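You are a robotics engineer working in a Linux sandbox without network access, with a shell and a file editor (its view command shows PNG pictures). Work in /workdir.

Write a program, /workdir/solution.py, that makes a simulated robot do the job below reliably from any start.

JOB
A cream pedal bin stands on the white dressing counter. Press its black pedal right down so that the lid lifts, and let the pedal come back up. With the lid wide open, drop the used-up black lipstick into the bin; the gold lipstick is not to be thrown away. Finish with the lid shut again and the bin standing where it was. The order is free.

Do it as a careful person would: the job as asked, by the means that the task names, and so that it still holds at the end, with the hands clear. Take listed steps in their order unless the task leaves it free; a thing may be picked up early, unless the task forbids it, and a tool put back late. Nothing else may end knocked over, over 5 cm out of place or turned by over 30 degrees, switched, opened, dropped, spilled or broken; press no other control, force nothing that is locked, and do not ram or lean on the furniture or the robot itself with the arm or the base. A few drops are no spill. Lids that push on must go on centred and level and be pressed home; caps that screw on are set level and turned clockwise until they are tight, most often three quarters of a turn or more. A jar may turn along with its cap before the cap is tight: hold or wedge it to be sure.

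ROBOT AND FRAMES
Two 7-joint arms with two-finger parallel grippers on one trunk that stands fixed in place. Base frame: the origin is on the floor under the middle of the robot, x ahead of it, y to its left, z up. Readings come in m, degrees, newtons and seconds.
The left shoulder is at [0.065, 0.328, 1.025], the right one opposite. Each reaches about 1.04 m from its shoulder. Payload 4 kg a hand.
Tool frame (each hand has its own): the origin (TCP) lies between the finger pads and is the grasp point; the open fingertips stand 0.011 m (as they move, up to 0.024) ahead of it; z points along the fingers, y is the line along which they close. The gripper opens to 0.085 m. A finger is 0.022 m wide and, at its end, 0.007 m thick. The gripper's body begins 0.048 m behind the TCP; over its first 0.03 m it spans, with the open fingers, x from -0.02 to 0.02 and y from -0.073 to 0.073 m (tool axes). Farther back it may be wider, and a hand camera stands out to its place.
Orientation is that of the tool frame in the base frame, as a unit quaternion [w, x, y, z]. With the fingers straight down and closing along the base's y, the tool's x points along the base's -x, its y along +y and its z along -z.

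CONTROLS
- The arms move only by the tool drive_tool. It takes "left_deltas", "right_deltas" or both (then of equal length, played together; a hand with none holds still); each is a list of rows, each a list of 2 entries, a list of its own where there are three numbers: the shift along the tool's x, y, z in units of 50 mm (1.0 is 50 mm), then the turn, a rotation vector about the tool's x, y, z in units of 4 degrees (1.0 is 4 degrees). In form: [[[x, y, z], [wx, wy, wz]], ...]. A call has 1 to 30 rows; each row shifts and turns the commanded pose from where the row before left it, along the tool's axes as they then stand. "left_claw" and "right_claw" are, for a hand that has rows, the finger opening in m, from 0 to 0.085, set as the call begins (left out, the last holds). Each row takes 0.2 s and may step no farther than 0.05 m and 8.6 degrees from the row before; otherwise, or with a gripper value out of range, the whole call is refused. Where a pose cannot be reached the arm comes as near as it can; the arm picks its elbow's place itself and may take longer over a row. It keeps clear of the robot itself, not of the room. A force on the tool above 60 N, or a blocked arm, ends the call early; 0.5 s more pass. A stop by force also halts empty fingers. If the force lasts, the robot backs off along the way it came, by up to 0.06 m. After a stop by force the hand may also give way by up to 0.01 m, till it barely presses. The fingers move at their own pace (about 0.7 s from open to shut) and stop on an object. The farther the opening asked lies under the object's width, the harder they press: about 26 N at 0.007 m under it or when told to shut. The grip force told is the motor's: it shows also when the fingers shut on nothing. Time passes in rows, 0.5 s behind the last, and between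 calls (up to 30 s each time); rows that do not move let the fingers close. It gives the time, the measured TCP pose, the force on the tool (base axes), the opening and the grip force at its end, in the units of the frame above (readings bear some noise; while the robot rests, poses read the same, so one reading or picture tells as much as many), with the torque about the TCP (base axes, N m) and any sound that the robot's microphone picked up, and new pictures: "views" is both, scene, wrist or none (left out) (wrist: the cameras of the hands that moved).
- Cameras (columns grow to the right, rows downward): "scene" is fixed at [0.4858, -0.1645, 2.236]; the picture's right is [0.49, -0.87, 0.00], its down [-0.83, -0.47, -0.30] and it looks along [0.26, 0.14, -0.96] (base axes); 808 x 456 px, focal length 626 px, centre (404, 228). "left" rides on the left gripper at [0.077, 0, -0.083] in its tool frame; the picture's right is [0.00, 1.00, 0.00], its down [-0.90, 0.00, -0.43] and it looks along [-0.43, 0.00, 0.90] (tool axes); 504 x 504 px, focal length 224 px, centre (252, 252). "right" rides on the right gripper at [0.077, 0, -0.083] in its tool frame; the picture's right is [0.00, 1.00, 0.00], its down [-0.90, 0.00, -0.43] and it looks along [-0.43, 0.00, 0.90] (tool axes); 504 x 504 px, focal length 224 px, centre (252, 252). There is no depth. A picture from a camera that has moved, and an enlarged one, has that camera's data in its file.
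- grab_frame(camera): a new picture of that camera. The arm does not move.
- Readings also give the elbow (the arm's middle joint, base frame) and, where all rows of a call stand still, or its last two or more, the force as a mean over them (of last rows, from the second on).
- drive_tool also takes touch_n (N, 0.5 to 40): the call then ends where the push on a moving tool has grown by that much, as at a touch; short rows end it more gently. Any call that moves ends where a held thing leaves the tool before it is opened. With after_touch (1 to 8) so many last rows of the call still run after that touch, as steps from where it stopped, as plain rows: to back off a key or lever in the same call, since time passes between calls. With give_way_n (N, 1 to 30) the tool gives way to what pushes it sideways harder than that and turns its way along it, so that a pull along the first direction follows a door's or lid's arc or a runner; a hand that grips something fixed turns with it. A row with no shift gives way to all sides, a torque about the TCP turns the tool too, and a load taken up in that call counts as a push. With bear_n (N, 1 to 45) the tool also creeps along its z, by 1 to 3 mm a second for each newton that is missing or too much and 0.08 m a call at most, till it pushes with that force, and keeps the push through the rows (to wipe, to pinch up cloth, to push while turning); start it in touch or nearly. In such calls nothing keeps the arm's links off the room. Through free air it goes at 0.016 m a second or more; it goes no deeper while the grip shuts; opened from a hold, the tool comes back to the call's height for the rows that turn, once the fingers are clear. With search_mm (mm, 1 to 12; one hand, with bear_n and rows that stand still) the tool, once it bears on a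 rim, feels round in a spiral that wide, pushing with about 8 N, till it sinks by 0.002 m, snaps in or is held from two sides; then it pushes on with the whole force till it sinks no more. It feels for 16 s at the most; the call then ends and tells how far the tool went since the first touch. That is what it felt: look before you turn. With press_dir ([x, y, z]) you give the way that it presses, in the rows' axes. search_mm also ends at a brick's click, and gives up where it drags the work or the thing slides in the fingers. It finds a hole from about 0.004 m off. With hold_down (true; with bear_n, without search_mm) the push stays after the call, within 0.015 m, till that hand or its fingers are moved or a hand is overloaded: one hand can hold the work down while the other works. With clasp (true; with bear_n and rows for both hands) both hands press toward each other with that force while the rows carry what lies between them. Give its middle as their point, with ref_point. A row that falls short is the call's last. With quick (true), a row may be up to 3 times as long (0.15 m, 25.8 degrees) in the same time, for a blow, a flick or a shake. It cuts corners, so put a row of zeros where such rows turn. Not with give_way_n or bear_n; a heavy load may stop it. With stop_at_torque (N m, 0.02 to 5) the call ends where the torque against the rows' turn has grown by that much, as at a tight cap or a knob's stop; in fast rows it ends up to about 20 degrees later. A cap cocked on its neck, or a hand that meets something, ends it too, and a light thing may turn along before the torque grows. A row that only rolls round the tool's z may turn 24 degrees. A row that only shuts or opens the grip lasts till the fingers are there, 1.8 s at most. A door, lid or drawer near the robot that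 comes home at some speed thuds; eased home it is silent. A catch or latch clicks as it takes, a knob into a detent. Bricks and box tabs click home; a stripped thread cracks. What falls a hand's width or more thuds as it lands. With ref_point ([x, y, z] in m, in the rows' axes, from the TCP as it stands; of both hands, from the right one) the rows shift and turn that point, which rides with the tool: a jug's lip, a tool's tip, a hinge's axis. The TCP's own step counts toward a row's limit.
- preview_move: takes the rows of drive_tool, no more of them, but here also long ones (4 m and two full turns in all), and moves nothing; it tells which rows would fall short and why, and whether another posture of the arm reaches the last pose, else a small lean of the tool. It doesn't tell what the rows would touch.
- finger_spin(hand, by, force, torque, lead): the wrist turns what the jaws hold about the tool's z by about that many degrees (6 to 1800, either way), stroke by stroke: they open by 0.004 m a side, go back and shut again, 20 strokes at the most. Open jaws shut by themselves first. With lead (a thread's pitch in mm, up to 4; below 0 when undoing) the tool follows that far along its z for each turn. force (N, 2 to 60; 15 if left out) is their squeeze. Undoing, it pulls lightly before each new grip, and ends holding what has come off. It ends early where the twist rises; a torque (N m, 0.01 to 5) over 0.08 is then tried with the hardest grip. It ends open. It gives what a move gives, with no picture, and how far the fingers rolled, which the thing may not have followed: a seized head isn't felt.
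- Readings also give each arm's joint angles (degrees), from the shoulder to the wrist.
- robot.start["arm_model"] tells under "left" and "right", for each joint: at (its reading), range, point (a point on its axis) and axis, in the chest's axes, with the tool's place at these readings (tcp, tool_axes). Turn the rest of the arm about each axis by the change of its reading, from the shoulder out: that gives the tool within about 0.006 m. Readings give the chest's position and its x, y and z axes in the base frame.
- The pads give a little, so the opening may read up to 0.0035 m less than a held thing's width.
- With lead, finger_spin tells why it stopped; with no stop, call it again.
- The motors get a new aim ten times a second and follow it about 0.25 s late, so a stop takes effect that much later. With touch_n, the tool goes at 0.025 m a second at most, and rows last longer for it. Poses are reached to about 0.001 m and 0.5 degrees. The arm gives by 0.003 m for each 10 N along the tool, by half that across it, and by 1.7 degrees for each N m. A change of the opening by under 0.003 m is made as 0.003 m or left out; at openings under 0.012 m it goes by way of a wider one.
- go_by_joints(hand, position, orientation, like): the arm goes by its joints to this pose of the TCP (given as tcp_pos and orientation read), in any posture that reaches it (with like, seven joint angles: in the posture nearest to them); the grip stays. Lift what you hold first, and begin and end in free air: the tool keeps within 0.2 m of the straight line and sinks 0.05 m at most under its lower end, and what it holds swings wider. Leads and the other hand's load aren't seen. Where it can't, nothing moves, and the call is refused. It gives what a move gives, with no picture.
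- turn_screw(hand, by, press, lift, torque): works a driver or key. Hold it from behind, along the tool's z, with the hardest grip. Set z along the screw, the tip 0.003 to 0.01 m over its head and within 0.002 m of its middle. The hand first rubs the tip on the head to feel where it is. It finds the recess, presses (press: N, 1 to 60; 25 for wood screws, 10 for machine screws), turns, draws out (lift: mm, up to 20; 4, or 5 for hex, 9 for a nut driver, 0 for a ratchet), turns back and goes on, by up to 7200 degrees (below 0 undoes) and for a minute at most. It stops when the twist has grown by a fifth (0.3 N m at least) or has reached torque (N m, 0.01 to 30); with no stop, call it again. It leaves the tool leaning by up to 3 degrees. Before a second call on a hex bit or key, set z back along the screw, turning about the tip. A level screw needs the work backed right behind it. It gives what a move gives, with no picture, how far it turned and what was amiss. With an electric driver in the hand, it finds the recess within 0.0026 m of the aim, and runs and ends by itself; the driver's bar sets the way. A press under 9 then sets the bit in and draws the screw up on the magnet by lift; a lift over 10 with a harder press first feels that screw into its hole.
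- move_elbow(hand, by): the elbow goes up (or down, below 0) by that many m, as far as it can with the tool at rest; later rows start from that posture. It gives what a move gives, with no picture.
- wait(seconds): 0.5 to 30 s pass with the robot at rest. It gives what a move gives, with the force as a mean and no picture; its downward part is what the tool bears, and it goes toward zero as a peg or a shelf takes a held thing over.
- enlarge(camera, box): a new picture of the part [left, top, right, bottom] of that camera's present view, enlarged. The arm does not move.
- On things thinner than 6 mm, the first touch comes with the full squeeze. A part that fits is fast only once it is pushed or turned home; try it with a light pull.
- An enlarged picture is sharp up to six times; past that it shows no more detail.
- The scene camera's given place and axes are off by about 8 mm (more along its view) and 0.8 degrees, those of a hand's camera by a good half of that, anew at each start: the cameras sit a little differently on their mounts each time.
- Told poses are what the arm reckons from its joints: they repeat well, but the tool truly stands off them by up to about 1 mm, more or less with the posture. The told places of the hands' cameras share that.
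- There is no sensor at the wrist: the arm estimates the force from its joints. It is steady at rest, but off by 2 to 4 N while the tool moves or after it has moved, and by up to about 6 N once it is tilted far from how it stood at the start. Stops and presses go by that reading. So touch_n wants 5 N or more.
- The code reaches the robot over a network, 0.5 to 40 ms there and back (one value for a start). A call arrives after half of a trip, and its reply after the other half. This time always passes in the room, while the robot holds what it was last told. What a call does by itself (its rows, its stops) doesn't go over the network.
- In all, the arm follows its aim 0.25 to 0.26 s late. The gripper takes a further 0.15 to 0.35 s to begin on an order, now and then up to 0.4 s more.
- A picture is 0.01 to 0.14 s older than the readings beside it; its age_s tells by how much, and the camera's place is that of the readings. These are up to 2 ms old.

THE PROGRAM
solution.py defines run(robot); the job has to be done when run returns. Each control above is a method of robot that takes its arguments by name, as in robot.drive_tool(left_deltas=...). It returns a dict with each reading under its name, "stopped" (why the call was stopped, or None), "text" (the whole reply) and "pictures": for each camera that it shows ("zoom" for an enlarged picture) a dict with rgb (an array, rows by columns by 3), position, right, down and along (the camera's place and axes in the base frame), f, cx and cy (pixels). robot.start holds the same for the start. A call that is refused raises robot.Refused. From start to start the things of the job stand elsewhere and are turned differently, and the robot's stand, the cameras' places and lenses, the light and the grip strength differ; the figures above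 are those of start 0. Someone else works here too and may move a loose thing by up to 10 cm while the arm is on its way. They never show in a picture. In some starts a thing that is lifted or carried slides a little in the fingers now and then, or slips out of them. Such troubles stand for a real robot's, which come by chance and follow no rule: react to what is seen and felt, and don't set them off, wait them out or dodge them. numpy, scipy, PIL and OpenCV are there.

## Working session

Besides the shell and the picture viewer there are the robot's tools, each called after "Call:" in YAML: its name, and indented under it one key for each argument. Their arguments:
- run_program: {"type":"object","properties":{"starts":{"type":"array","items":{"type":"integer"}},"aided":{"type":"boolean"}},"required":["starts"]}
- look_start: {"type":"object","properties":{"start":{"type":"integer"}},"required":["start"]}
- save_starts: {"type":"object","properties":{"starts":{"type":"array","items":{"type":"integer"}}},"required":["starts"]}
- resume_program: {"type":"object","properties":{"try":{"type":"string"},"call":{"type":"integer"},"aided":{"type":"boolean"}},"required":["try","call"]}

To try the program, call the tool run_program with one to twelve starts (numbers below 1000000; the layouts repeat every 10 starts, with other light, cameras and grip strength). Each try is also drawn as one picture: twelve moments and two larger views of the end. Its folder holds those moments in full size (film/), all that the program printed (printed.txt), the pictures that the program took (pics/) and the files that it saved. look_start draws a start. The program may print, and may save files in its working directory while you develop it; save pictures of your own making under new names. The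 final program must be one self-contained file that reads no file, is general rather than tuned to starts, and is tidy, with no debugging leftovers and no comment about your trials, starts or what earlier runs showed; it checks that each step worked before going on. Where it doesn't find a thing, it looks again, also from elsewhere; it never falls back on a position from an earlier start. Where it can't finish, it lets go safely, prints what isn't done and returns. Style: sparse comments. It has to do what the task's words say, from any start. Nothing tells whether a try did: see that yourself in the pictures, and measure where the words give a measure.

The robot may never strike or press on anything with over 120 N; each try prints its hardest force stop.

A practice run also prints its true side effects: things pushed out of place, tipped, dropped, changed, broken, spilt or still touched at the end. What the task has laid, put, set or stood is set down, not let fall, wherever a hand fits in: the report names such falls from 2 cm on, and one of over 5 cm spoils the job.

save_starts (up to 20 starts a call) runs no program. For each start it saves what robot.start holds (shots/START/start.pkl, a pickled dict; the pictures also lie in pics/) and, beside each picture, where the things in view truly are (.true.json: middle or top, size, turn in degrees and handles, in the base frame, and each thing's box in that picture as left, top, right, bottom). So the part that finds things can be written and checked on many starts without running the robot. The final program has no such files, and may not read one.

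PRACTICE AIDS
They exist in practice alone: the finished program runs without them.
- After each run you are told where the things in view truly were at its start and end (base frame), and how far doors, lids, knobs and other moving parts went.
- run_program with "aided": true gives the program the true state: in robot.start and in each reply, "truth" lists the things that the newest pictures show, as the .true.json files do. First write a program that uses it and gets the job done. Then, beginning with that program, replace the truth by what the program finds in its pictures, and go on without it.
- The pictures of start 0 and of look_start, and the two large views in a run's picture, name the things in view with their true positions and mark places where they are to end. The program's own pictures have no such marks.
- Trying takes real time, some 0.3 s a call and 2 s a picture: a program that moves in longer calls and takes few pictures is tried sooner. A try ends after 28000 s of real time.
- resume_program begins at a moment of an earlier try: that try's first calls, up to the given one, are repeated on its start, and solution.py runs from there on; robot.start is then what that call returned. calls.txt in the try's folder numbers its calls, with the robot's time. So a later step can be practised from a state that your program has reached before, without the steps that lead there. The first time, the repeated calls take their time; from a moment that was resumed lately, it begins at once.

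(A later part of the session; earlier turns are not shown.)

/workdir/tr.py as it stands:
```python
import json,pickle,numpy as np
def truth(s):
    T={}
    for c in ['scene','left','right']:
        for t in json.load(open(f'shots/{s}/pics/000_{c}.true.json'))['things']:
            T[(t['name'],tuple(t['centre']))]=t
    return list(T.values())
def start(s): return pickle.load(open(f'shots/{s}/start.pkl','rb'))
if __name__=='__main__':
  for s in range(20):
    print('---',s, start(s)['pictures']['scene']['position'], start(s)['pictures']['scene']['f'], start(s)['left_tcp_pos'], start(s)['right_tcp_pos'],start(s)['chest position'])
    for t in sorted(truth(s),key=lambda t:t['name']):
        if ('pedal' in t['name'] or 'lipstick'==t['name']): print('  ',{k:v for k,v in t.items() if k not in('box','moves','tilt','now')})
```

View /workdir/pics/a.png

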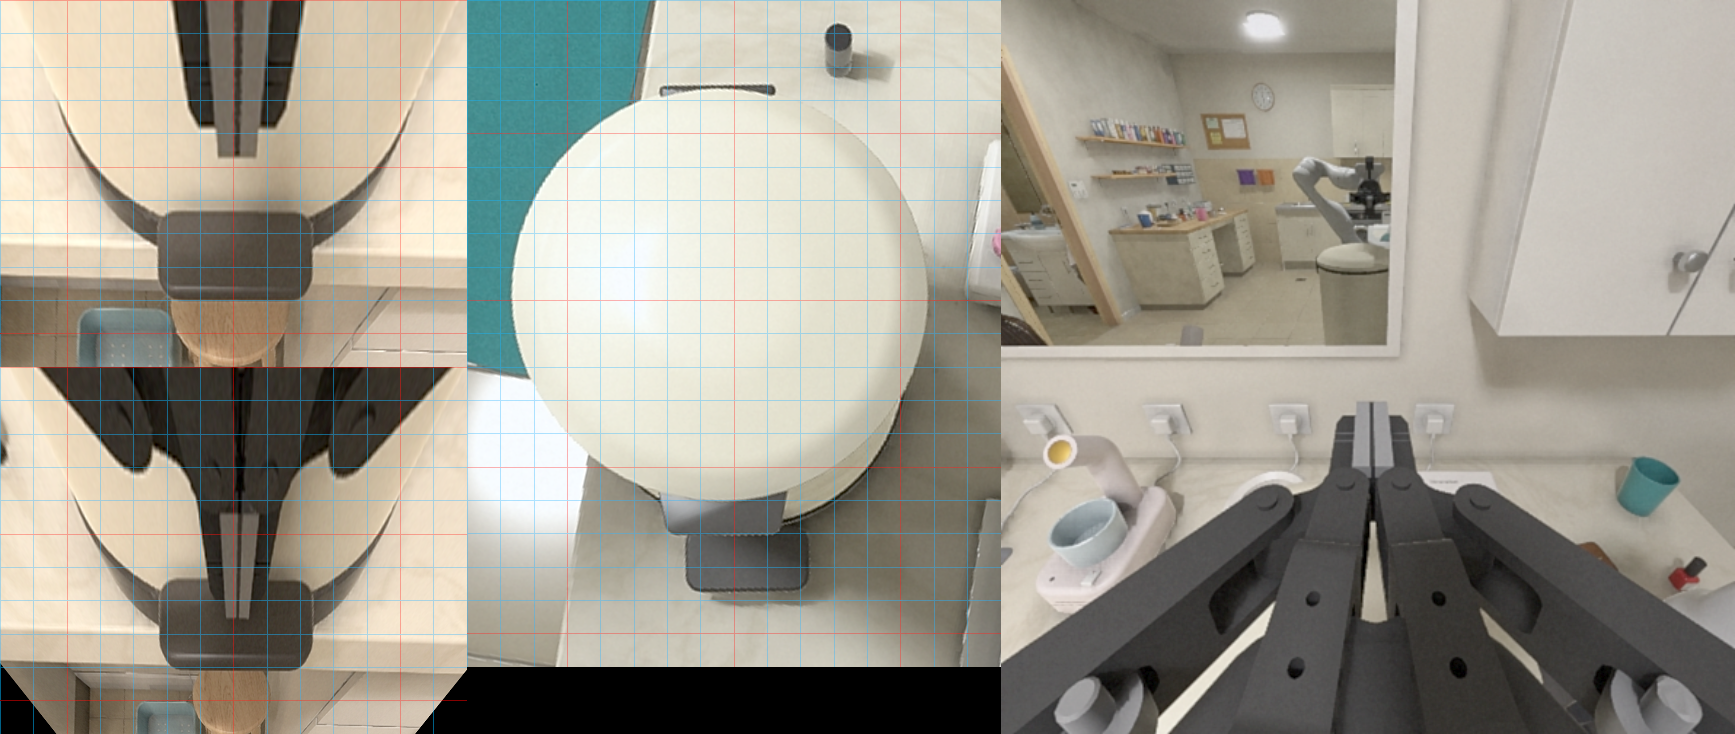

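```bash
mkdir -p /workdir/src; cd /workdir/src; cat > a_geo.py <<'E'
"""Open the pedal bin by its pedal, drop the black lipstick in and shut the lid again."""
import cv2
import numpy as np
from scipy import ndimage
from scipy.optimize import minimize
from scipy.spatial import cKDTree
from scipy.spatial.transform import Rotation

HANDS = ("left", "right")
UP = np.array([0.0, 0.0, 1.0])

# Sizes of the furniture and the things (m, degrees).
TOP, DEPTH = 0.80, 0.60
CUPBOARD_FRONT, CUPBOARD_BOTTOM = 0.43, 1.18
BIN_R, RIM, DOME = 0.125, 1.149, 0.033
PEDAL_TOP, PEDAL_MID, PEDAL_TRAVEL = 0.844, 0.152, 0.027
LID_LIFTED, LID_WIDE = 67.0, 94.0
STICK_R, STICK_LEN = 0.0105, 0.072

TIP = 0.012  # the ball that stands for the shut fingertips lies this far ahead of the TCP
CAMERA = np.array([0.077, 0.0, -0.083])
PADS = 4  # the first balls of the hand are its finger pads

rng = np.random.default_rng(1)


class Setback(Exception):
    """A step did not work out; it may be tried again."""


def unit(v):
    v = np.asarray(v, float)
    return v / np.linalg.norm(v, axis=-1, keepdims=True)


def heading(angle):
    return np.stack([np.cos(angle), np.sin(angle), np.zeros_like(angle)], -1)


def leaning(azimuth, tilt):
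    """Direction that leans from straight down by tilt, toward azimuth."""
    return heading(azimuth) * np.sin(tilt)[..., None] - UP * np.cos(tilt)[..., None]


def tool_frame(z, toward_x):
    x = unit(toward_x - z * np.sum(toward_x * z, -1, keepdims=True))
    return np.stack([x, np.cross(z, x), z], -1)


def outside(*excess):
    """Signed distance to a box-like solid, from the excess along each of its axes."""
    excess = np.broadcast_arrays(*excess)
    return np.sqrt(sum(np.maximum(e, 0) ** 2 for e in excess)) + np.minimum(np.maximum.reduce(excess), 0)


def line(a, b, steps):
    """Points after a, up to b; the steps run along the last axis but one."""
    s = np.linspace(0, 1, steps + 1)[1:, None]
    return a[..., None, :] * (1 - s) + b[..., None, :] * s


def hand_balls(opening):
    """Rows of x, y, z, radius in the tool frame that cover the gripper and the wrist."""
    w, k = opening / 2, opening / 0.085
    tip = TIP - 0.013 * k * k
    near, far = np.array([w + 0.019, -0.028 - 0.013 * k]), np.array([0.049 + 0.013 * k, -0.062 - 0.022 * k])
    balls = [(0, s * (w + 0.004), z, 0.0125) for z in (tip, tip - 0.02) for s in (-1, 1)]
    balls += [(0, s * y, z, 0.019) for y, z in (near, (near + far) / 2, far) for s in (-1, 1)]
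    balls += [(0, s * 0.018, -0.075, 0.028) for s in (-1, 1)]
    balls += [(0.066, y, -0.149, 0.024) for y in (-0.028, 0, 0.028)]
    balls += [(0.08, 0, -0.096, 0.024), (0.052, 0, -0.11, 0.016), (-0.04, 0, -0.1, 0.026)]
    balls += [(0, 0, z, 0.042) for z in (-0.12, -0.16, -0.2, -0.24)]
    return np.array(balls + [(0, 0, -0.275, 0.052), (0, 0, -0.31, 0.062)])


class Arm:
    def __init__(self, model, chest, axes):
        self.at = np.radians(model["at"])
        self.low, self.high = np.radians(model["range"]).T
        self.points = np.array(model["point"]) @ axes + chest
        self.axes = unit(np.array(model["axis"]) @ axes)
        self.tcp = np.array(model["tcp"]) @ axes + chest
        self.frame = Rotation.from_matrix((np.array(model["tool_axes"]) @ axes).T).as_matrix()
        self.shoulder = self.points[1]
        self.cross = np.cross(np.eye(3), self.axes[:, None, :])
        self.cross2 = self.cross @ self.cross

    def forward(self, q):
        """Tool places and frames, joint points and joint axes for rows of joint angles."""
        turn = (q - self.at)[:, :, None, None]
        R, shift = np.tile(np.eye(3), (len(q), 1, 1)), np.zeros((len(q), 3))
        points, axes = np.zeros((2, len(q), 7, 3))
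        for i in range(7):
            points[:, i], axes[:, i] = R @ self.points[i] + shift, R @ self.axes[i]
            R = R @ (np.eye(3) + np.sin(turn[:, i]) * self.cross[i] + (1 - np.cos(turn[:, i])) * self.cross2[i])
            shift = points[:, i] - R @ self.points[i]
        return R @ self.tcp + shift, R @ self.frame, points, axes

    def inverse(self, p, R, q, rounds):
        """Joint angles near q that reach the poses, and what is left of the error."""
        for _ in range(rounds):
            p0, R0, points, axes = self.forward(q)
            twist = Rotation.from_matrix(R @ R0.transpose(0, 2, 1)).as_rotvec()
            error = np.hstack([p - p0, 0.3 * twist])
            Jt = np.concatenate([np.cross(axes, p0[:, None] - points), 0.3 * axes], 2)
            step = (Jt @ np.linalg.solve(Jt.transpose(0, 2, 1) @ Jt + 1e-4 * np.eye(6), error[..., None]))[..., 0]
            step /= np.maximum(1, np.abs(step).max(1, keepdims=True) / 0.5)
            q = np.clip(q + step, self.low + 0.1, self.high - 0.1)
        return q, np.linalg.norm(error, axis=1)

    def balls(self, q, hand):
        """Centres and radii of the hand's balls, followed by those of forearm and upper arm."""
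        p, R, points, _ = self.forward(q)
        centres = [p[:, None] + hand[:, :3] @ R.transpose(0, 2, 1),
                   line(points[:, 5], points[:, 3], 5), line(points[:, 3], points[:, 1], 5)]
        radii = [0.052, 0.046, 0.05, 0.062, 0.075, 0.062, 0.055, 0.055, 0.062, 0.075]
        return np.concatenate(centres, 1), np.concatenate([hand[:, 3], radii])


class Bin:
    def __init__(self, x, y, yaw):
        self.pose = np.array([x, y, yaw])
        self.centre = np.array([x, y, 0.0])
        self.front = heading(yaw)
        self.side = np.cross(UP, self.front)
        self.axes = np.array([self.front, self.side, UP])
        self.pedal = self.point(PEDAL_MID, 0, PEDAL_TOP)

    def point(self, front, side, z):
        return self.centre + np.stack(np.broadcast_arrays(front, side, z), -1) @ self.axes

    def lid_point(self, angle, along, side, above):
        """Point of the lid, measured from its hinge and from its underside."""
        c, s = np.cos(np.radians(angle)), np.sin(np.radians(angle))
        return self.point(along * c - above * s - BIN_R, side, RIM + along * s + above * c)

    def local(self, X):
        return np.moveaxis((X - self.centre) @ self.axes.T, -1, 0)

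    def body_distance(self, X):
        a, b, z = self.local(X)
        radius = np.hypot(a, b)
        wall = outside(np.abs(radius - BIN_R + 0.005) - 0.005, z - RIM)
        return np.minimum(wall, outside(radius - BIN_R, z - RIM + 0.15))

    def pedal_distance(self, X):
        a, b, z = self.local(X)
        return outside(np.abs(a - PEDAL_MID) - 0.025, np.abs(b) - 0.046, z - PEDAL_TOP)

    def lid_distance(self, X, angle):
        a, b, z = self.local(X)
        c, s = np.cos(np.radians(angle)), np.sin(np.radians(angle))
        along, above = (a + BIN_R) * c + (z - RIM) * s, (z - RIM) * c - (a + BIN_R) * s
        radius = np.hypot(along - BIN_R, b)
        dome = DOME * np.sqrt(1 - 0.9 * np.minimum(radius / BIN_R, 1) ** 2)
        tab = outside(np.abs(along - 0.25) - 0.018, np.abs(b) - 0.037, np.abs(above) - 0.004)
        return np.minimum(tab, outside(radius - BIN_R, np.maximum(above - dome, -above)))


class Room:
    """What the arms have to keep clear of."""

    def __init__(self, pedal_bin, inward, edge):
        self.bin, self.inward, self.edge = pedal_bin, inward, edge
        self.lid = 0.0
        self.clutter = None

    def over(self, X):
        """How far behind the counter's front edge."""
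        return X @ self.inward - self.edge

    def gap(self, C, r, lids, near_counter=False, touching=False):
        """Least gap of the balls; without near_counter, all space that things could fill is avoided."""
        over, z = self.over(C), C[..., 2]
        contact = [self.bin.pedal_distance(C)] + [self.bin.lid_distance(C, a) for a in lids]
        fixed = [self.bin.body_distance(C), DEPTH - over, outside(CUPBOARD_FRONT - over, CUPBOARD_BOTTOM - z),
                 np.hypot(C[..., 0] + 0.02, C[..., 1]) - 0.06, outside(C[..., 0] - 0.2, z - 0.76)]
        if near_counter:
            contact.append(outside(-over, z - TOP) + 0.01)
            if self.clutter is not None:
                fixed.append(np.minimum(self.clutter.query(C, distance_upper_bound=0.13)[0], 0.13))
        else:
            fixed.append(outside(-over, z - 0.93 - 0.45 * np.maximum(over, 0)))
        contact = np.minimum.reduce(contact)
        if touching:
            contact[..., :PADS] = 1
        return (np.minimum(contact, np.minimum.reduce(fixed)) - r).min(-1)
E
cat > c_plan.py <<'E'


class Reach:
    """Candidates for one action: straight tool paths that begin high over the counter.

    points is candidates x steps x 3, lids holds the lid angles to avoid at each step,
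    and from step touch on the finger pads may touch their work.
    """

    def __init__(self, points, R, opening, lids, bias=0.0, touch=None, low=False, load=False):
        self.points, self.R, self.lids, self.touch, self.low = points, R, lids, touch, low
        self.bias = bias + np.zeros(len(R))
        self.hand = carrying(opening) if load else hand_balls(opening)

    def gap(self, room, step, C, r):
        return room.gap(C, r, self.lids[step], self.low and step > 0, self.touch is not None and step >= self.touch)


class Plan:
    def __init__(self, hand, points, R, q, balls, cost, gap):
        self.hand, self.points, self.R, self.q, self.balls, self.cost, self.gap = hand, points, R, q, balls, cost, gap


def carrying(opening):
    return np.vstack([hand_balls(opening), (0, 0, 0, 0.045)])


def tightness(gap):
    return np.where(gap < 0.006, np.inf, 8 * np.maximum(0, 1 - gap / 0.05) ** 2)


def robot_gap(arm, C, r, other):
    """Gap to the arm's own shoulder and foot, and to the other arm's balls."""
    own = np.array([arm.shoulder - UP * z for z in (0, 0.1, 0.2)])
    gap = (np.linalg.norm(C[:, :-8, None] - own, axis=-1) - r[:-8, None] - 0.08).min((1, 2))
    if other is not None:
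        D, s = other
        squared = np.sum(C * C, -1)[..., None] + np.sum(D * D, -1) - 2 * C @ D.T
        gap = np.minimum(gap, (np.sqrt(np.maximum(squared, 0)) - r[:, None] - s - 0.02).min((1, 2)))
    return gap


def best_plans(room, hand, arm, now, reach, other=None, keep=110, seeds=10):
    """The workable candidates with a posture for each, best first."""
    steps = reach.points.shape[1]
    wrist = reach.points - 0.31 * reach.R[:, None, :, 2]
    stretch = np.linalg.norm(wrist - arm.shoulder, axis=-1)
    index = np.flatnonzero((stretch.max(1) < 0.722) & (stretch.min(1) > 0.28))[:2500]
    offsets = reach.hand[:, :3] @ reach.R[index].transpose(0, 2, 1)
    gaps = np.array([reach.gap(room, k, reach.points[index, k, None] + offsets, reach.hand[:, 3])
                     for k in range(steps)])
    bias = reach.bias[index] + 25 * np.maximum(0, stretch[index].max(1) - 0.68)
    cost = 0.7 * tightness(gaps.min(0)) + 0.3 * tightness(gaps).mean(0) + bias
    order = [i for i in np.argsort(cost + rng.uniform(0, 0.8, len(cost)))[:keep] if np.isfinite(cost[i])]
    if not order:
        return []
    index, bias = np.repeat(index[order], seeds), np.repeat(bias[order], seeds)
    q = now + rng.normal(size=(len(index), 7)) * rng.uniform(0.1, 1.5, (len(index), 1))
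    q, error = arm.inverse(reach.points[index, 0], reach.R[index], np.clip(q, arm.low + 0.3, arm.high - 0.3), 22)
    index, bias, q = index[error < 0.002], bias[error < 0.002], q[error < 0.002]
    if not len(q):
        return []
    track, gaps = [], []
    for k in range(steps):
        q, error = arm.inverse(reach.points[index, k], reach.R[index], q, 4)
        C, r = arm.balls(q, reach.hand)
        gaps.append(np.where(error < 0.002, np.minimum(reach.gap(room, k, C, r), robot_gap(arm, C, r, other)), -1))
        track.append(q)
    track, gaps = np.stack(track, 1), np.array(gaps)
    slack = np.minimum(track - arm.low, arm.high - track).min((1, 2))
    jerk = np.abs(np.diff(track, axis=1)).max((1, 2), initial=0)
    cost = (0.7 * tightness(gaps.min(0)) + 0.3 * tightness(gaps).mean(0) + bias
            + 12 * np.maximum(0, 0.3 - slack) + 10 * np.maximum(0, jerk - 0.3)
            + 0.35 * np.linalg.norm(track[:, 0] - now, axis=1))
    cost[gaps[0] < 0.015] = np.inf
    return [Plan(hand, reach.points[index[i]], reach.R[index[i]], track[i], reach.hand, cost[i], gaps[:, i].min())
            for i in np.argsort(cost)[:12] if np.isfinite(cost[i])]


def joint_path(arm, start, goal, gap):
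    """Corners of a short, free path in joint space, or None; gap tells the room for rows of angles."""
    ends = np.array([start, goal])
    end_gaps = gap(ends)

    def free(q):
        away = np.abs(q[:, None] - ends).max(-1)
        return gap(q) > np.minimum(0.04, (end_gaps - 0.004 + 0.06 * away).min(1))

    def clear(a, b):
        return free(line(a, b, 2 + int(np.abs(a - b).max() / 0.04))).all()

    def sweep(a, b):
        return np.linalg.norm((a - b) * [1.5, 1.5, 1.2, 1.2, 0.8, 0.8, 0.3], axis=-1)

    if clear(start, goal):
        return [start, goal]
    for spread in (0.25, 0.45, 0.7, 1.0):
        vias = start + (goal - start) * rng.uniform(0, 1, (500, 1)) + rng.normal(0, spread, (500, 7))
        vias = np.clip(vias, arm.low + 0.25, arm.high - 0.25)
        vias = vias[free(vias)]
        vias = vias[np.argsort(sweep(start, vias) + sweep(vias, goal))[:120]]
        firsts, lasts = [], []
        for via in vias:
            first, last = clear(start, via), clear(via, goal)
            if first and last:
                return [start, via, goal]
            if first or last:
                (firsts if first else lasts).append(via)
        for a in firsts[:12]:
            for b in lasts[:12]:
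                if clear(a, b):
                    return [start, a, b, goal]
    return None


def random_frames(n, most_tilt):
    z = leaning(rng.uniform(0, 2 * np.pi, n), np.radians(rng.uniform(0, most_tilt, n)))
    return tool_frame(z, rng.normal(size=(n, 3)))


def lead_in(entry, rise, spread, steps):
    """From a random spot above the entry point down to it."""
    n = len(entry)
    hover = entry + heading(rng.uniform(0, 2 * np.pi, n)) * rng.uniform(0, spread, (n, 1))
    hover += UP * rng.uniform(*rise, (n, 1))
    return np.concatenate([hover[:, None], line(hover, entry, steps)], 1)


def press_reach(room, n=20000):
    R = random_frames(n, 65)
    side = rng.uniform(-0.02, 0.02, n)
    touch = room.bin.point(PEDAL_MID + 0.003, side, PEDAL_TOP + 0.014) - TIP * R[:, :, 2]
    entry = touch + UP * 0.07
    points = np.concatenate([lead_in(entry, (0.1, 0.3), 0.15, 6), line(entry, touch - UP * PEDAL_TRAVEL, 3)], 1)
    lids = [(0.0,)] * 8 + [(0.0, 20.0, 45.0, LID_LIFTED)] * 2
    bias = 15 * np.abs(side) + 0.8 * (1 + R[:, 2, 2])
    return Reach(points, R, 0.0, lids, bias, touch=7, low=True)


def push_reach(room, angles, lids, n=20000):
    """The fingertips move the lid through the angles: from below if they rise, else from behind."""
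    R = random_frames(n, 110)
    around = rng.uniform(-1.75, 1.75, n)
    radius = rng.uniform(0.085, 0.1, n)
    along, side = BIN_R + radius * np.cos(around), radius * np.sin(around)
    opening = angles[-1] > angles[0]
    face = -0.013 if opening else 0.035
    stand_off = face + (-0.035 if opening else 0.03)
    entry = room.bin.lid_point(angles[0], along, side, stand_off)
    hover = entry - unit(R[:, :, 2] + 0.4 * rng.normal(size=(n, 3))) * rng.uniform(0.06, 0.14, (n, 1))
    stroke = np.stack([room.bin.lid_point(a, along, side, face) for a in angles], 1)
    points = np.concatenate([hover[:, None], line(hover, entry, 3), stroke], 1) - TIP * R[:, None, :, 2]
    return Reach(points, R, 0.0, [lids[0]] * 4 + lids, 8 * (0.22 - along), touch=3)


def grasp_reach(room, stick, n=12000):
    tilt = np.radians(rng.uniform(0, 80, n))
    azimuth = rng.uniform(0, 2 * np.pi, n)
    bias = 0.9 * tilt
    target = stick.centre * [1, 1, 0] + UP * (TOP + 0.04)
    if stick.lying:
        skew = rng.uniform(-0.45, 0.45, n)
        azimuth = stick.yaw + skew + np.pi * rng.integers(0, 2, n)
        bias = 1.5 * tilt + 8 * skew ** 2
        target = stick.centre * [1, 1, 0] + UP * (TOP + 0.003 + 0.024 * np.cos(tilt) + 0.011 * np.sin(tilt))[:, None]
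    z = leaning(azimuth, tilt)
    R = tool_frame(z, leaning(azimuth, tilt + rng.choice([-0.5, 0.5], n)))
    if stick.lying:
        target = target - z * [1, 1, 0] * 0.014
    target = target + np.zeros((n, 3))
    entry = target + unit(0.4 * UP - z) * 0.09
    points = np.concatenate([lead_in(entry, (0.08, 0.3), 0.15, 6), line(entry, target, 3)], 1)
    return Reach(points, R, GRASP_OPENING, [(room.lid,)] * 10, bias, touch=7, low=True)


def drop_reach(room, n=20000):
    R = random_frames(n, 100)
    off, around = 0.07 * np.sqrt(rng.uniform(0, 1, n)), rng.uniform(0, 2 * np.pi, n)
    height = rng.uniform(-0.02, 0.2, n)
    target = room.bin.point(0.01 + off * np.cos(around), off * np.sin(around), RIM + height)
    hover = target + UP * np.maximum(0.01, 0.1 - height)[:, None]
    points = np.concatenate([hover[:, None], line(hover, target, 2)], 1)
    return Reach(points, R, DROP_OPENING, [(LID_WIDE,)] * 3, 12 * height + 300 * off ** 2, load=True)


def look_reach(room, target, opening, distance, n=12000):
    """Three viewpoints side by side from which the target is not hidden by the bin."""
    R = random_frames(n, 60)
    away = rng.uniform(0.8, 1.7, n) * distance
    eye = target - unit(R[:, :, 2] - 0.1 * R[:, :, 0]) * away[:, None]
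    corners = np.array([(0, -0.035, 0), (0.06, 0, 0), (0, 0.035, 0)]) - CAMERA - (0.02, 0, 0)
    points = eye[:, None] + corners @ R.transpose(0, 2, 1)
    rays = line(np.broadcast_to(target, eye.shape), eye, 12)[:, 1:]
    sight = np.minimum(room.bin.body_distance(rays), room.bin.lid_distance(rays, room.lid)) / np.arange(2, 13)
    hidden = np.maximum(0, 0.012 - sight.min(1) * 0.4 / away)
    bias = 3 * (1 + R[:, 2, 2]) + 3 * np.abs(away / distance - 1) + 600 * hidden
    return Reach(points, R, opening, [(room.lid,)] * 3, bias)


def rest_reach(room, arm, opening, n=3000):
    R = random_frames(n, 70)
    outward = np.sign(arm.shoulder[1])
    points = arm.shoulder + rng.uniform((0.05, -0.05, 0.1), (0.35, 0.3, 0.4), (n, 3)) * (1, outward, 1)
    near = np.linalg.norm((points - room.bin.centre)[:, :2], axis=1)
    bias = 20 * np.maximum(0, 0.5 - near) + 8 * np.maximum(0, room.over(points) + 0.05)
    return Reach(points[:, None], R, opening, [(room.lid,)], bias)
E
sed -i 's/^PADS = 4.*/&\nGRASP_OPENING, DROP_OPENING = 0.07, 0.045/' a_geo.py
cd ..; cat > layouts.py <<'E'
import numpy as np
# bin xy, pedal dir, counter yaw, black lipstick xy (development only)
L={0:((0.796,-0.058),135.6,45,(0.643,0.134)),1:((0.707,-0.073),-178.7,0,(0.75,0.14)),2:((0.666,-0.201),-134.4,-45,(0.912,-0.007)),
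3:((0.667,0.053),143.2,45,(0.573,0.205)),4:((0.665,0.341),-80.7,0,(0.7,0.59)),5:((0.719,-0.17),-128,-45,(0.983,0.064)),
6:((0.811,0.035),132.3,45,(0.643,0.276)),7:((0.528,0.366),-136.2,45,(0.396,0.523)),8:((0.754,-0.199),-129.7,-45,(0.983,-0.007)),9:((0.667,-0.268),-54,-45,(0.841,-0.148))}
def lay(s):
    c,a,y,l=L[s%10]; n=np.array([np.cos(np.radians(y)),np.sin(np.radians(y)),0])
    return c,np.radians(a),n,float(n[:2]@l-0.18),np.array([*l,0.836])
E
cat > t4.py <<'E'
import time
exec(open('src/a_geo.py').read()+open('src/c_plan.py').read())
from tr import start
from layouts import lay
class St: pass
for s in range(10):
    d=start(s); c,a,n,e,l=lay(s)
    arms={h:Arm(d['arm_model'][h],np.array(d['chest position']),np.array(d['chest axes'])) for h in HANDS}
    room=Room(Bin(*c,a),n,e); st=St(); st.centre=l; st.lying=False
    t0=time.time(); out=[]
    def show(name,reach):
        r=[]
        for h in HANDS:
            p=best_plans(room,h,arms[h],arms[h].at,reach)
            r.append('%s %4.1f g%.3f t%3.0f'%(h[0],p[0].cost,p[0].gap,np.degrees(np.arccos(-p[0].R[2,2]))) if p else h[0]+' -'+' '*14)
        out.append(name+': '+' | '.join(r))
    show('press',press_reach(room))
    A=[LID_LIFTED,75,83,91]; show('open ',push_reach(room,A,[(x,) for x in A]))
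    room.lid=LID_WIDE
    show('grasp',grasp_reach(room,st)); show('drop ',drop_reach(room))
    A=[94,88,82,75]; show('shut ',push_reach(room,A,[(94,),(88,),(82,),(75,55,35,15,0)]))
    print(s,round(time.time()-t0,1)); print('   '+'\n   '.join(out))
E
python3 t4.py
```

```text
0 2.9
   press: l -               | r -              
   open : l  2.3 g0.030 t108 | r  2.3 g0.027 t100
   grasp: l  0.6 g0.051 t 21 | r  1.3 g0.045 t 35
   drop : l  1.9 g0.044 t 64 | r  1.8 g0.062 t 65
   shut : l -               | r  6.8 g0.008 t 93
1 2.3
   press: l -               | r -              
   open : l  2.1 g0.030 t 95 | r  2.1 g0.029 t 97
   grasp: l  1.0 g0.057 t 21 | r  3.7 g0.027 t 67
   drop : l  1.6 g0.044 t 48 | r  1.4 g0.055 t 50
   shut : l -               | r -              
2 2.3
   press: l -               | r -              
   open : l  3.4 g0.023 t 95 | r  1.8 g0.030 t 95
   grasp: l  1.9 g0.051 t 53 | r  2.9 g0.040 t 58
   drop : l  1.7 g0.049 t 58 | r  1.1 g0.043 t 45
   shut : l  3.3 g0.025 t 91 | r -              
3 3.4
   press: l -               | r -              
   open : l  2.0 g0.029 t100 | r  2.2 g0.030 t106
   grasp: l  2.1 g0.031 t 46 | r  5.5 g0.010 t 32
   drop : l  1.2 g0.049 t 41 | r  1.4 g0.044 t 55
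   shut : l -               | r  4.9 g0.022 t106
4 3.3
   press: l -               | r -              
   open : l  2.3 g0.028 t102 | r  2.9 g0.026 t108
   grasp: l  0.8 g0.055 t 23 | r -              
   drop : l  1.1 g0.053 t 31 | r  2.3 g0.062 t 76
   shut : l  1.9 g0.032 t 84 | r -              
5 3.3
   press: l -               | r -              
   open : l  3.6 g0.022 t100 | r  1.9 g0.028 t101
   grasp: l  2.6 g0.045 t 57 | r -              
   drop : l  2.0 g0.049 t 65 | r  1.2 g0.050 t 47
   shut : l  3.3 g0.026 t108 | r -              
6 2.8
   press: l -               | r -              
   open : l  1.9 g0.030 t105 | r  2.6 g0.026 t 96
   grasp: l  0.4 g0.047 t  1 | r  1.0 g0.044 t 38
   drop : l  1.7 g0.046 t 68 | r  1.6 g0.049 t 65
   shut : l -               | r  5.6 g0.017 t 93
7 2.1
   press: l -               | r -              
   open : l  2.0 g0.031 t104 | r  2.3 g0.032 t 98
   grasp: l  1.1 g0.050 t 37 | r  5.8 g0.020 t 66
   drop : l  0.5 g0.055 t 18 | r  1.8 g0.050 t 59
   shut : l -               | r -              
8 2.0
   press: l -               | r -              
   open : l  3.7 g0.021 t106 | r  1.9 g0.029 t107
   grasp: l  3.2 g0.042 t 57 | r  6.6 g0.017 t 72
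   drop : l  2.2 g0.051 t 69 | r  1.6 g0.060 t 55
   shut : l  4.1 g0.022 t104 | r -              
9 3.0
   press: l -               | r -              
   open : l -               | r  3.7 g0.016 t 86
   grasp: l  3.8 g0.028 t 66 | r  7.1 g0.007 t 59
   drop : l  7.7 g0.017 t 87 | r  1.1 g0.046 t 48
   shut : l  1.4 g0.033 t 64 | r  1.7 g0.034 t 75
```

```bash
cd /workdir/src; cat > c_plan.py <<'E'


class Paths:
    """Candidates for one action: straight tool paths that begin high over the counter.

    points is candidates x steps x 3, lids holds the lid angles to avoid at each step,
    and from step touch on the finger pads are at their work.
    """

    def __init__(self, points, R, balls, lids, bias, touch=np.inf, low=False):
        self.points, self.R, self.balls, self.lids, self.bias = points, R, balls, lids, bias
        self.touch, self.low = touch, low

    def gap(self, room, step, C, r):
        skip = PADS if step >= self.touch else 0
        return room.gap(C[:, skip:], r[skip:], self.lids[step], self.low and step > 0, pedal=step < self.touch)


class Plan:
    def __init__(self, hand, points, R, q, balls, cost, gap):
        self.hand, self.points, self.R, self.q, self.balls, self.cost, self.gap = hand, points, R, q, balls, cost, gap


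def tightness(gaps):
    """Cost of the gaps along a path (steps x candidates)."""
    cost = 8 * np.maximum(0, 1 - gaps / 0.05) ** 2
    return 0.7 * cost.max(0) + 0.3 * cost.mean(0)


def robot_gap(arm, C, r, other):
    """Gap to the arm's own shoulder and foot, and to the other arm's balls."""
    own = np.array([arm.shoulder - UP * z for z in (0, 0.1, 0.2)])
    gap = (np.linalg.norm(C[:, :-8, None] - own, axis=-1) - r[:-8, None] - 0.08).min((1, 2))
    if other is not None:
        D, s = other
        squared = np.sum(C * C, -1)[..., None] + np.sum(D * D, -1) - 2 * C @ D.T
        gap = np.minimum(gap, (np.sqrt(np.maximum(squared, 0)) - r[:, None] - s - 0.02).min((1, 2)))
    return gap


def hand_costs(room, arm, paths):
    """First rating of the candidates, by the hand alone and the stretch of the arm."""
    stretch = np.linalg.norm(paths.points - 0.31 * paths.R[:, None, :, 2] - arm.shoulder, axis=-1)
    far = stretch.max(1)
    cost = paths.bias + 25 * np.maximum(0, far - 0.68) + 300 * np.maximum(0, far - 0.72)
    cost += 60 * np.maximum(0, 0.33 - stretch.min(1))
    index = np.argsort(np.maximum(far, 0.72), kind="stable")[:1200]
    offsets = paths.balls[:, :3] @ paths.R[index].transpose(0, 2, 1)
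    gaps = np.array([paths.gap(room, k, paths.points[index, k, None] + offsets, paths.balls[:, 3])
                     for k in range(len(paths.lids))])
    rated = np.full(len(cost), np.inf)
    rated[index] = cost[index] + tightness(gaps)
    return rated


def arm_costs(room, arm, paths, q, now, other):
    """Follows each candidate with the whole arm from the posture nearest to q."""
    track, gaps, miss = [], [], 0
    for k in range(len(paths.lids)):
        q, error = arm.inverse(paths.points[:, k], paths.R, q, 4 if k else 18)
        C, r = arm.balls(q, paths.balls)
        gaps.append(np.minimum(paths.gap(room, k, C, r), robot_gap(arm, C, r, other)))
        track.append(q)
        miss = np.maximum(miss, error)
    track, gaps = np.stack(track, 1), np.array(gaps)
    slack = np.minimum(track - arm.low, arm.high - track)
    jerk = np.abs(np.diff(track, axis=1)).max((1, 2), initial=0)
    cost = (paths.bias + tightness(gaps) + 12 * np.maximum(0, 0.3 - slack.min((1, 2)))
            + 4 * np.maximum(0, 0.65 - slack[..., 3].min(1)) + 10 * np.maximum(0, jerk - 0.3)
            + 0.35 * np.linalg.norm(track[:, 0] - now, axis=1))
    workable = (miss < 0.002) & (gaps.min(0) > 0.006) & (gaps[0] > 0.015)
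    return cost + 100 * ~workable + 500 * miss, track, gaps.min(0)


def best_plans(room, hand, arm, now, action, other=None):
    """Searches an action's parameters and the arm's posture; gives the workable plans, best first.

    The action is a function of azimuth, roll and further parameters, with the ranges of those.
    """
    build, ranges = action
    low, high = np.array([(0, 2 * np.pi)] * 2 + ranges, float).T

    def vary(u, spread):
        u = u + rng.normal(0, spread, u.shape) * (high - low) * np.r_[0.5, 1, np.full(len(ranges), 2)]
        u[:, 2:] = np.clip(u[:, 2:], low[2:], high[2:])
        return u

    u = rng.uniform(low, high, (12000, len(low)))
    for spread in (0.08, 0.05, None):
        u = u[np.argsort(hand_costs(room, arm, build(*u.T)) + rng.uniform(0, 1.5, len(u)))[:120]]
        if spread:
            u = np.vstack([u, vary(np.repeat(u, 8, 0), spread)])
    u = np.repeat(u, 7, 0)
    q = now + rng.normal(size=(len(u), 7)) * rng.uniform(0.1, 1.5, (len(u), 1))
    for spread in (0.05, 0.03, None):
        paths = build(*u.T)
        cost, track, gap = arm_costs(room, arm, paths, np.clip(q, arm.low + 0.3, arm.high - 0.3), now, other)
        best = np.argsort(cost)[:40]
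        if spread:
            u = np.vstack([u[best], vary(np.repeat(u[best], 7, 0), spread)])
            q = np.vstack([track[best, 0], np.repeat(track[best, 0], 7, 0) + rng.normal(0, 0.2, (280, 7))])
    return [Plan(hand, paths.points[i], paths.R[i], track[i], paths.balls, cost[i], gap[i])
            for i in best if cost[i] < 100]


def joint_path(arm, start, goal, gap):
    """Corners of a short, free path in joint space, or None; gap tells the room for rows of angles."""
    ends = np.array([start, goal])
    end_gaps = gap(ends)

    def free(q):
        away = np.abs(q[:, None] - ends).max(-1)
        return gap(q) > np.minimum(0.04, (end_gaps - 0.004 + 0.06 * away).min(1))

    def clear(a, b):
        return free(line(a, b, 2 + int(np.abs(a - b).max() / 0.04))).all()

    def sweep(a, b):
        return np.linalg.norm((a - b) * [1.5, 1.5, 1.2, 1.2, 0.8, 0.8, 0.3], axis=-1)

    if clear(start, goal):
        return [start, goal]
    for spread in (0.25, 0.45, 0.7, 1.0):
        vias = start + (goal - start) * rng.uniform(0, 1, (500, 1)) + rng.normal(0, spread, (500, 7))
        vias = np.clip(vias, arm.low + 0.25, arm.high - 0.25)
        vias = vias[free(vias)]
        vias = vias[np.argsort(sweep(start, vias) + sweep(vias, goal))[:120]]
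        firsts, lasts = [], []
        for via in vias:
            first, last = clear(start, via), clear(via, goal)
            if first and last:
                return [start, via, goal]
            if first or last:
                (firsts if first else lasts).append(via)
        for a in firsts[:12]:
            for b in lasts[:12]:
                if clear(a, b):
                    return [start, a, b, goal]
    return None


def tool_frame(azimuth, tilt, roll):
    """The fingers lean from straight down toward azimuth; at roll 0 the camera is on the upper side."""
    z, x = leaning(azimuth, tilt), leaning(azimuth, tilt + np.pi / 2)
    x = x * np.cos(roll)[:, None] + np.cross(z, x) * np.sin(roll)[:, None]
    return np.stack([x, np.cross(z, x), z], -1)


def approach(hover, entry, steps):
    return np.concatenate([hover[:, None], line(hover, entry, steps)], 1)


def pressing(room):
    def build(azimuth, roll, tilt, side, dx, dy, rise):
        R = tool_frame(azimuth, tilt, roll)
        touch = room.bin.point(PEDAL_MID + 0.005, side, PEDAL_TOP + 0.014) - TIP * R[:, :, 2]
        entry = touch + UP * 0.06
        points = np.concatenate([approach(entry + np.stack([dx, dy, rise], -1), entry, 6),
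                                 line(entry, touch - UP * PEDAL_TRAVEL, 3)], 1)
        lids = [(0.0,)] * 9 + [(0.0, 20.0, 45.0, LID_LIFTED)]
        return Paths(points, R, hand_balls(0), lids, 15 * np.abs(side) + 0.8 * tilt ** 2, touch=6, low=True)
    return build, [(0, 1.2), (-0.02, 0.02), (-0.15, 0.15), (-0.15, 0.15), (0.1, 0.3)]


def lid_stroke(room, angles, face, stand_off, lids):
    """The fingertips come in beside the lid and then follow its arc through the angles."""
    def build(azimuth, roll, tilt, around, inset, dx, dy, dz):
        R = tool_frame(azimuth, tilt, roll)
        along, side = BIN_R + (BIN_R - inset) * np.cos(around), (BIN_R - inset) * np.sin(around)
        entry = room.bin.lid_point(angles[0], along, side, face + stand_off)
        hover = entry - unit(R[:, :, 2] + np.stack([dx, dy, dz], -1)) * 0.09
        stroke = np.stack([room.bin.lid_point(a, along, side, face) for a in angles], 1)
        points = np.concatenate([approach(hover, entry, 3), stroke], 1) - TIP * R[:, None, :, 2]
        bias = 8 * (0.23 - along) + 60 * np.maximum(0, 0.035 - inset)
        return Paths(points, R, hand_balls(0), [angles[:1]] * 4 + lids, bias, touch=4)
    return build, [(0, 2.2), (-1.8, 1.8), (0.018, 0.045)] + [(-0.55, 0.55)] * 3


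def widening(room):
    angles = [LID_LIFTED, 75.0, 83.0, 91.0]
    return lid_stroke(room, angles, -0.013, -0.04, [(a + 3,) for a in angles])


def shutting(room):
    angles = [LID_WIDE, 87.0, 80.0, 73.0]
    return lid_stroke(room, angles, 0.035, 0.03, [np.linspace(a - 15, 0, 4) for a in angles])


def grasping(room, stick):
    def build(azimuth, roll, tilt, dx, dy, rise):
        skew = np.abs(np.sin(azimuth - stick.yaw)) * stick.lying
        R = tool_frame(azimuth, tilt, np.pi * np.round(roll / np.pi))
        target = stick.centre * (1, 1, 0) + UP * (TOP + 0.04) + 0 * R[:, :, 2]
        if stick.lying:
            target -= R[:, :, 2] * 0.014
            target[:, 2] = TOP + 0.003 + 0.024 * np.cos(tilt) + 0.011 * np.sin(tilt)
        entry = target + unit(0.4 * UP - R[:, :, 2]) * 0.1
        points = np.concatenate([approach(entry + np.stack([dx, dy, rise], -1), entry, 6), line(entry, target, 3)], 1)
        bias = 0.9 * tilt + 15 * skew ** 2 + 100 * (skew > 0.55)
        return Paths(points, R, hand_balls(GRASP_OPENING), [(room.lid,)] * 10, bias, low=True)
    return build, [(0, 1.4), (-0.15, 0.15), (-0.15, 0.15), (0.06, 0.3)]


def dropping(room):
    def build(azimuth, roll, tilt, front, side, height):
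        target = room.bin.point(front, side, RIM + height)
        hover = target + UP * np.maximum(0.01, 0.1 - height)[:, None]
        bias = 14 * height + 300 * (front ** 2 + side ** 2) + 100 * (np.hypot(front, side) > 0.075)
        return Paths(approach(hover, target, 2), tool_frame(azimuth, tilt, roll), hand_balls(DROP_OPENING, True),
                     [(LID_WIDE,)] * 3, bias)
    return build, [(0, 1.8), (-0.06, 0.07), (-0.07, 0.07), (-0.02, 0.25)]


def looking(room, target, distance):
    """Three viewpoints side by side from which the target is not hidden by the bin."""
    def build(azimuth, roll, tilt, away):
        R = tool_frame(azimuth, tilt, roll)
        eye = target - unit(R[:, :, 2] - 0.1 * R[:, :, 0]) * away[:, None]
        corners = np.array([(-0.02, -0.035, 0), (0.04, 0, 0), (-0.02, 0.035, 0)]) - CAMERA
        rays = line(target, eye, 10)
        sight = np.minimum(room.bin.body_distance(rays), room.bin.lid_distance(rays, room.lid))
        hidden = np.maximum(0, 0.015 + 0.008 * np.arange(10) - sight).max(1)
        bias = 2 * tilt ** 2 + 3 * np.abs(away / distance - 1) + 200 * hidden
        return Paths(eye[:, None] + corners @ R.transpose(0, 2, 1), R, hand_balls(0.085), [(room.lid,)] * 3, bias)
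    return build, [(0, 1.1), (0.8 * distance, 1.8 * distance)]


def resting(room, arm):
    def build(azimuth, roll, tilt, x, y, z):
        points = arm.shoulder + np.stack([x, y * np.sign(arm.shoulder[1]), z], -1)
        near = np.linalg.norm((points - room.bin.centre)[:, :2], axis=1)
        bias = 20 * np.maximum(0, 0.5 - near) + 6 * np.maximum(0, room.over(points) + 0.05)
        return Paths(points[:, None], tool_frame(azimuth, tilt, roll), hand_balls(0.085), [(room.lid,)], bias)
    return build, [(0, 1.2), (0.05, 0.35), (-0.05, 0.3), (0.1, 0.4)]
E
python3 - <<'E'
import re
s=open('a_geo.py').read()
a=s.index('def tool_frame'); b=s.index('def outside'); s=s[:a]+s[b:]
s=s.replace('def hand_balls(opening):','def hand_balls(opening, loaded=False):')
s=s.replace('    return np.array(balls + [(0, 0, -0.275, 0.052), (0, 0, -0.31, 0.062)])','    return np.array(balls + [(0, 0, -0.275, 0.052), (0, 0, -0.31, 0.062)] + [(0, 0, 0, 0.045)] * loaded)')
a=s.index('    def gap(self, C')
s=s[:a]+'''    def gap(self, C, r, lids, low=False, pedal=True):
        """Least gap of the balls; unless low, all the space that things on the counter could fill is avoided."""
        over, z = self.over(C), C[..., 2]
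        gaps = [self.bin.lid_distance(C, angle) for angle in lids]
        gaps += [self.bin.body_distance(C), DEPTH - over, outside(CUPBOARD_FRONT - over, CUPBOARD_BOTTOM - z),
                 np.hypot(C[..., 0] + 0.02, C[..., 1]) - 0.06, outside(C[..., 0] - 0.2, z - 0.76)]
        if not low:
            return (np.minimum.reduce(gaps + [outside(-over, z - 0.93 - 0.45 * np.maximum(over, 0))]) - r).min(-1)
        if pedal:
            gaps.append(self.bin.pedal_distance(C))
        if self.clutter is not None:
            gaps.append(np.minimum(self.clutter.query(C, distance_upper_bound=0.13)[0], 0.13))
        # The counter's height is known well, so it needs less of a margin.
        counter = 2 * (outside(-over, z - TOP) - r) + 0.005
        return np.minimum(np.minimum.reduce(gaps) - r, counter).min(-1)
'''
open('a_geo.py','w').write(s)
E
cd ..; python3 - <<'E'
s=open('t4.py').read()
a=s.index("    show('press'"); b=s.index("    print(s,")
s=s[:a]+'''    show('press',pressing(room)); show('open ',widening(room)); show('lookp',looking(room,room.bin.pedal,0.45))
    room.lid=LID_WIDE
    show('grasp',grasping(room,st)); show('drop ',dropping(room)); show('shut ',shutting(room))
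'''+s[b:]
s=s.replace("st.lying=False","st.lying=False; st.yaw=0").replace("'\\n   '.join(out)","'\\n   '.join(a+'   '+b for a,b in zip(out[::2],out[1::2]))")
open('t4.py','w').write(s)
E
python3 t4.py
```

```text
0 6.7
   press: l  1.1 g0.041 t 45 | r  1.6 g0.039 t 45   open : l  1.5 g0.040 t 93 | r  1.3 g0.040 t 99
   lookp: l  0.9 g0.058 t 31 | r  1.0 g0.062 t 25   grasp: l  0.6 g0.048 t 20 | r  1.5 g0.038 t 30
   drop : l  2.0 g0.052 t 64 | r  1.8 g0.054 t 70   shut : l -               | r  2.3 g0.028 t 94
1 6.9
   press: l  1.9 g0.039 t 50 | r  2.3 g0.035 t 33   open : l  1.4 g0.039 t 94 | r  1.3 g0.039 t 94
   lookp: l  0.7 g0.057 t 21 | r  0.6 g0.054 t 19   grasp: l  0.8 g0.048 t 15 | r  3.2 g0.027 t 59
   drop : l  1.4 g0.056 t 53 | r  1.1 g0.046 t 38   shut : l  7.3 g0.011 t 95 | r  8.1 g0.010 t 98
2 6.9
   press: l  2.3 g0.036 t 46 | r  1.5 g0.044 t 57   open : l  1.9 g0.033 t106 | r  1.2 g0.040 t102
   lookp: l  1.3 g0.067 t 33 | r  0.3 g0.057 t 18   grasp: l  1.7 g0.056 t 47 | r  2.5 g0.046 t 63
   drop : l  1.7 g0.047 t 56 | r  0.8 g0.047 t 33   shut : l  2.0 g0.029 t 85 | r  3.9 g0.023 t106
3 10.2
   press: l  1.4 g0.035 t 41 | r  2.0 g0.035 t 52   open : l  1.1 g0.039 t 88 | r  1.4 g0.040 t107
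   lookp: l  0.6 g0.058 t 22 | r  0.8 g0.056 t 20   grasp: l  4.3 g0.013 t 28 | r -              
   drop : l  1.1 g0.046 t 41 | r  1.1 g0.050 t 40   shut : l  9.0 g0.007 t100 | r  2.3 g0.028 t 93
4 9.1
   press: l  1.6 g0.041 t 52 | r  1.5 g0.042 t 47   open : l  1.2 g0.036 t 93 | r  1.8 g0.034 t102
   lookp: l  0.8 g0.049 t 28 | r  1.2 g0.062 t 27   grasp: l  0.7 g0.049 t 11 | r -              
   drop : l  0.8 g0.049 t 25 | r  2.2 g0.053 t 74   shut : l  1.9 g0.028 t 93 | r  7.7 g0.012 t 98
5 7.8
   press: l  2.6 g0.035 t 52 | r  1.4 g0.045 t 53   open : l  1.9 g0.033 t113 | r  1.1 g0.040 t101
   lookp: l  1.4 g0.046 t 31 | r  0.4 g0.059 t 17   grasp: l  2.0 g0.057 t 60 | r  9.2 g0.006 t 73
   drop : l  1.8 g0.049 t 57 | r  1.1 g0.051 t 45   shut : l  2.0 g0.029 t 91 | r  4.1 g0.022 t107
6 8.6
   press: l  1.2 g0.040 t 47 | r  1.9 g0.037 t 53   open : l  1.2 g0.040 t102 | r  1.5 g0.033 t100
   lookp: l  0.8 g0.089 t 23 | r  1.0 g0.075 t 27   grasp: l  0.2 g0.054 t  0 | r  0.8 g0.045 t 30
   drop : l  1.6 g0.049 t 58 | r  1.7 g0.045 t 60   shut : l -               | r  2.5 g0.027 t 96
7 7.1
   press: l  1.9 g0.036 t 54 | r  1.6 g0.036 t 34   open : l  1.0 g0.040 t 94 | r  1.6 g0.038 t 99
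   lookp: l  0.4 g0.049 t 18 | r  0.9 g0.056 t 20   grasp: l  1.0 g0.050 t 37 | r  5.7 g0.018 t 72
   drop : l  0.4 g0.046 t 22 | r  2.1 g0.049 t 61   shut : l  2.9 g0.025 t 73 | r -              
8 7.7
   press: l  2.7 g0.033 t 52 | r  1.3 g0.045 t 53   open : l  2.1 g0.031 t104 | r  1.1 g0.039 t100
   lookp: l  1.5 g0.049 t 36 | r  0.5 g0.067 t 21   grasp: l  2.5 g0.048 t 64 | r  6.5 g0.017 t 70
   drop : l  2.1 g0.050 t 68 | r  1.2 g0.051 t 45   shut : l  2.4 g0.029 t 91 | r  4.4 g0.021 t104
9 7.4
   press: l -               | r  3.6 g0.023 t 58   open : l -               | r  2.0 g0.028 t 90
   lookp: l 10.1 g0.045 t 63 | r  1.2 g0.058 t 36   grasp: l  3.6 g0.026 t 70 | r  6.6 g0.008 t 57
   drop : l  5.1 g0.033 t103 | r  0.8 g0.051 t 32   shut : l  1.9 g0.027 t 66 | r  1.8 g0.028 t 81
```

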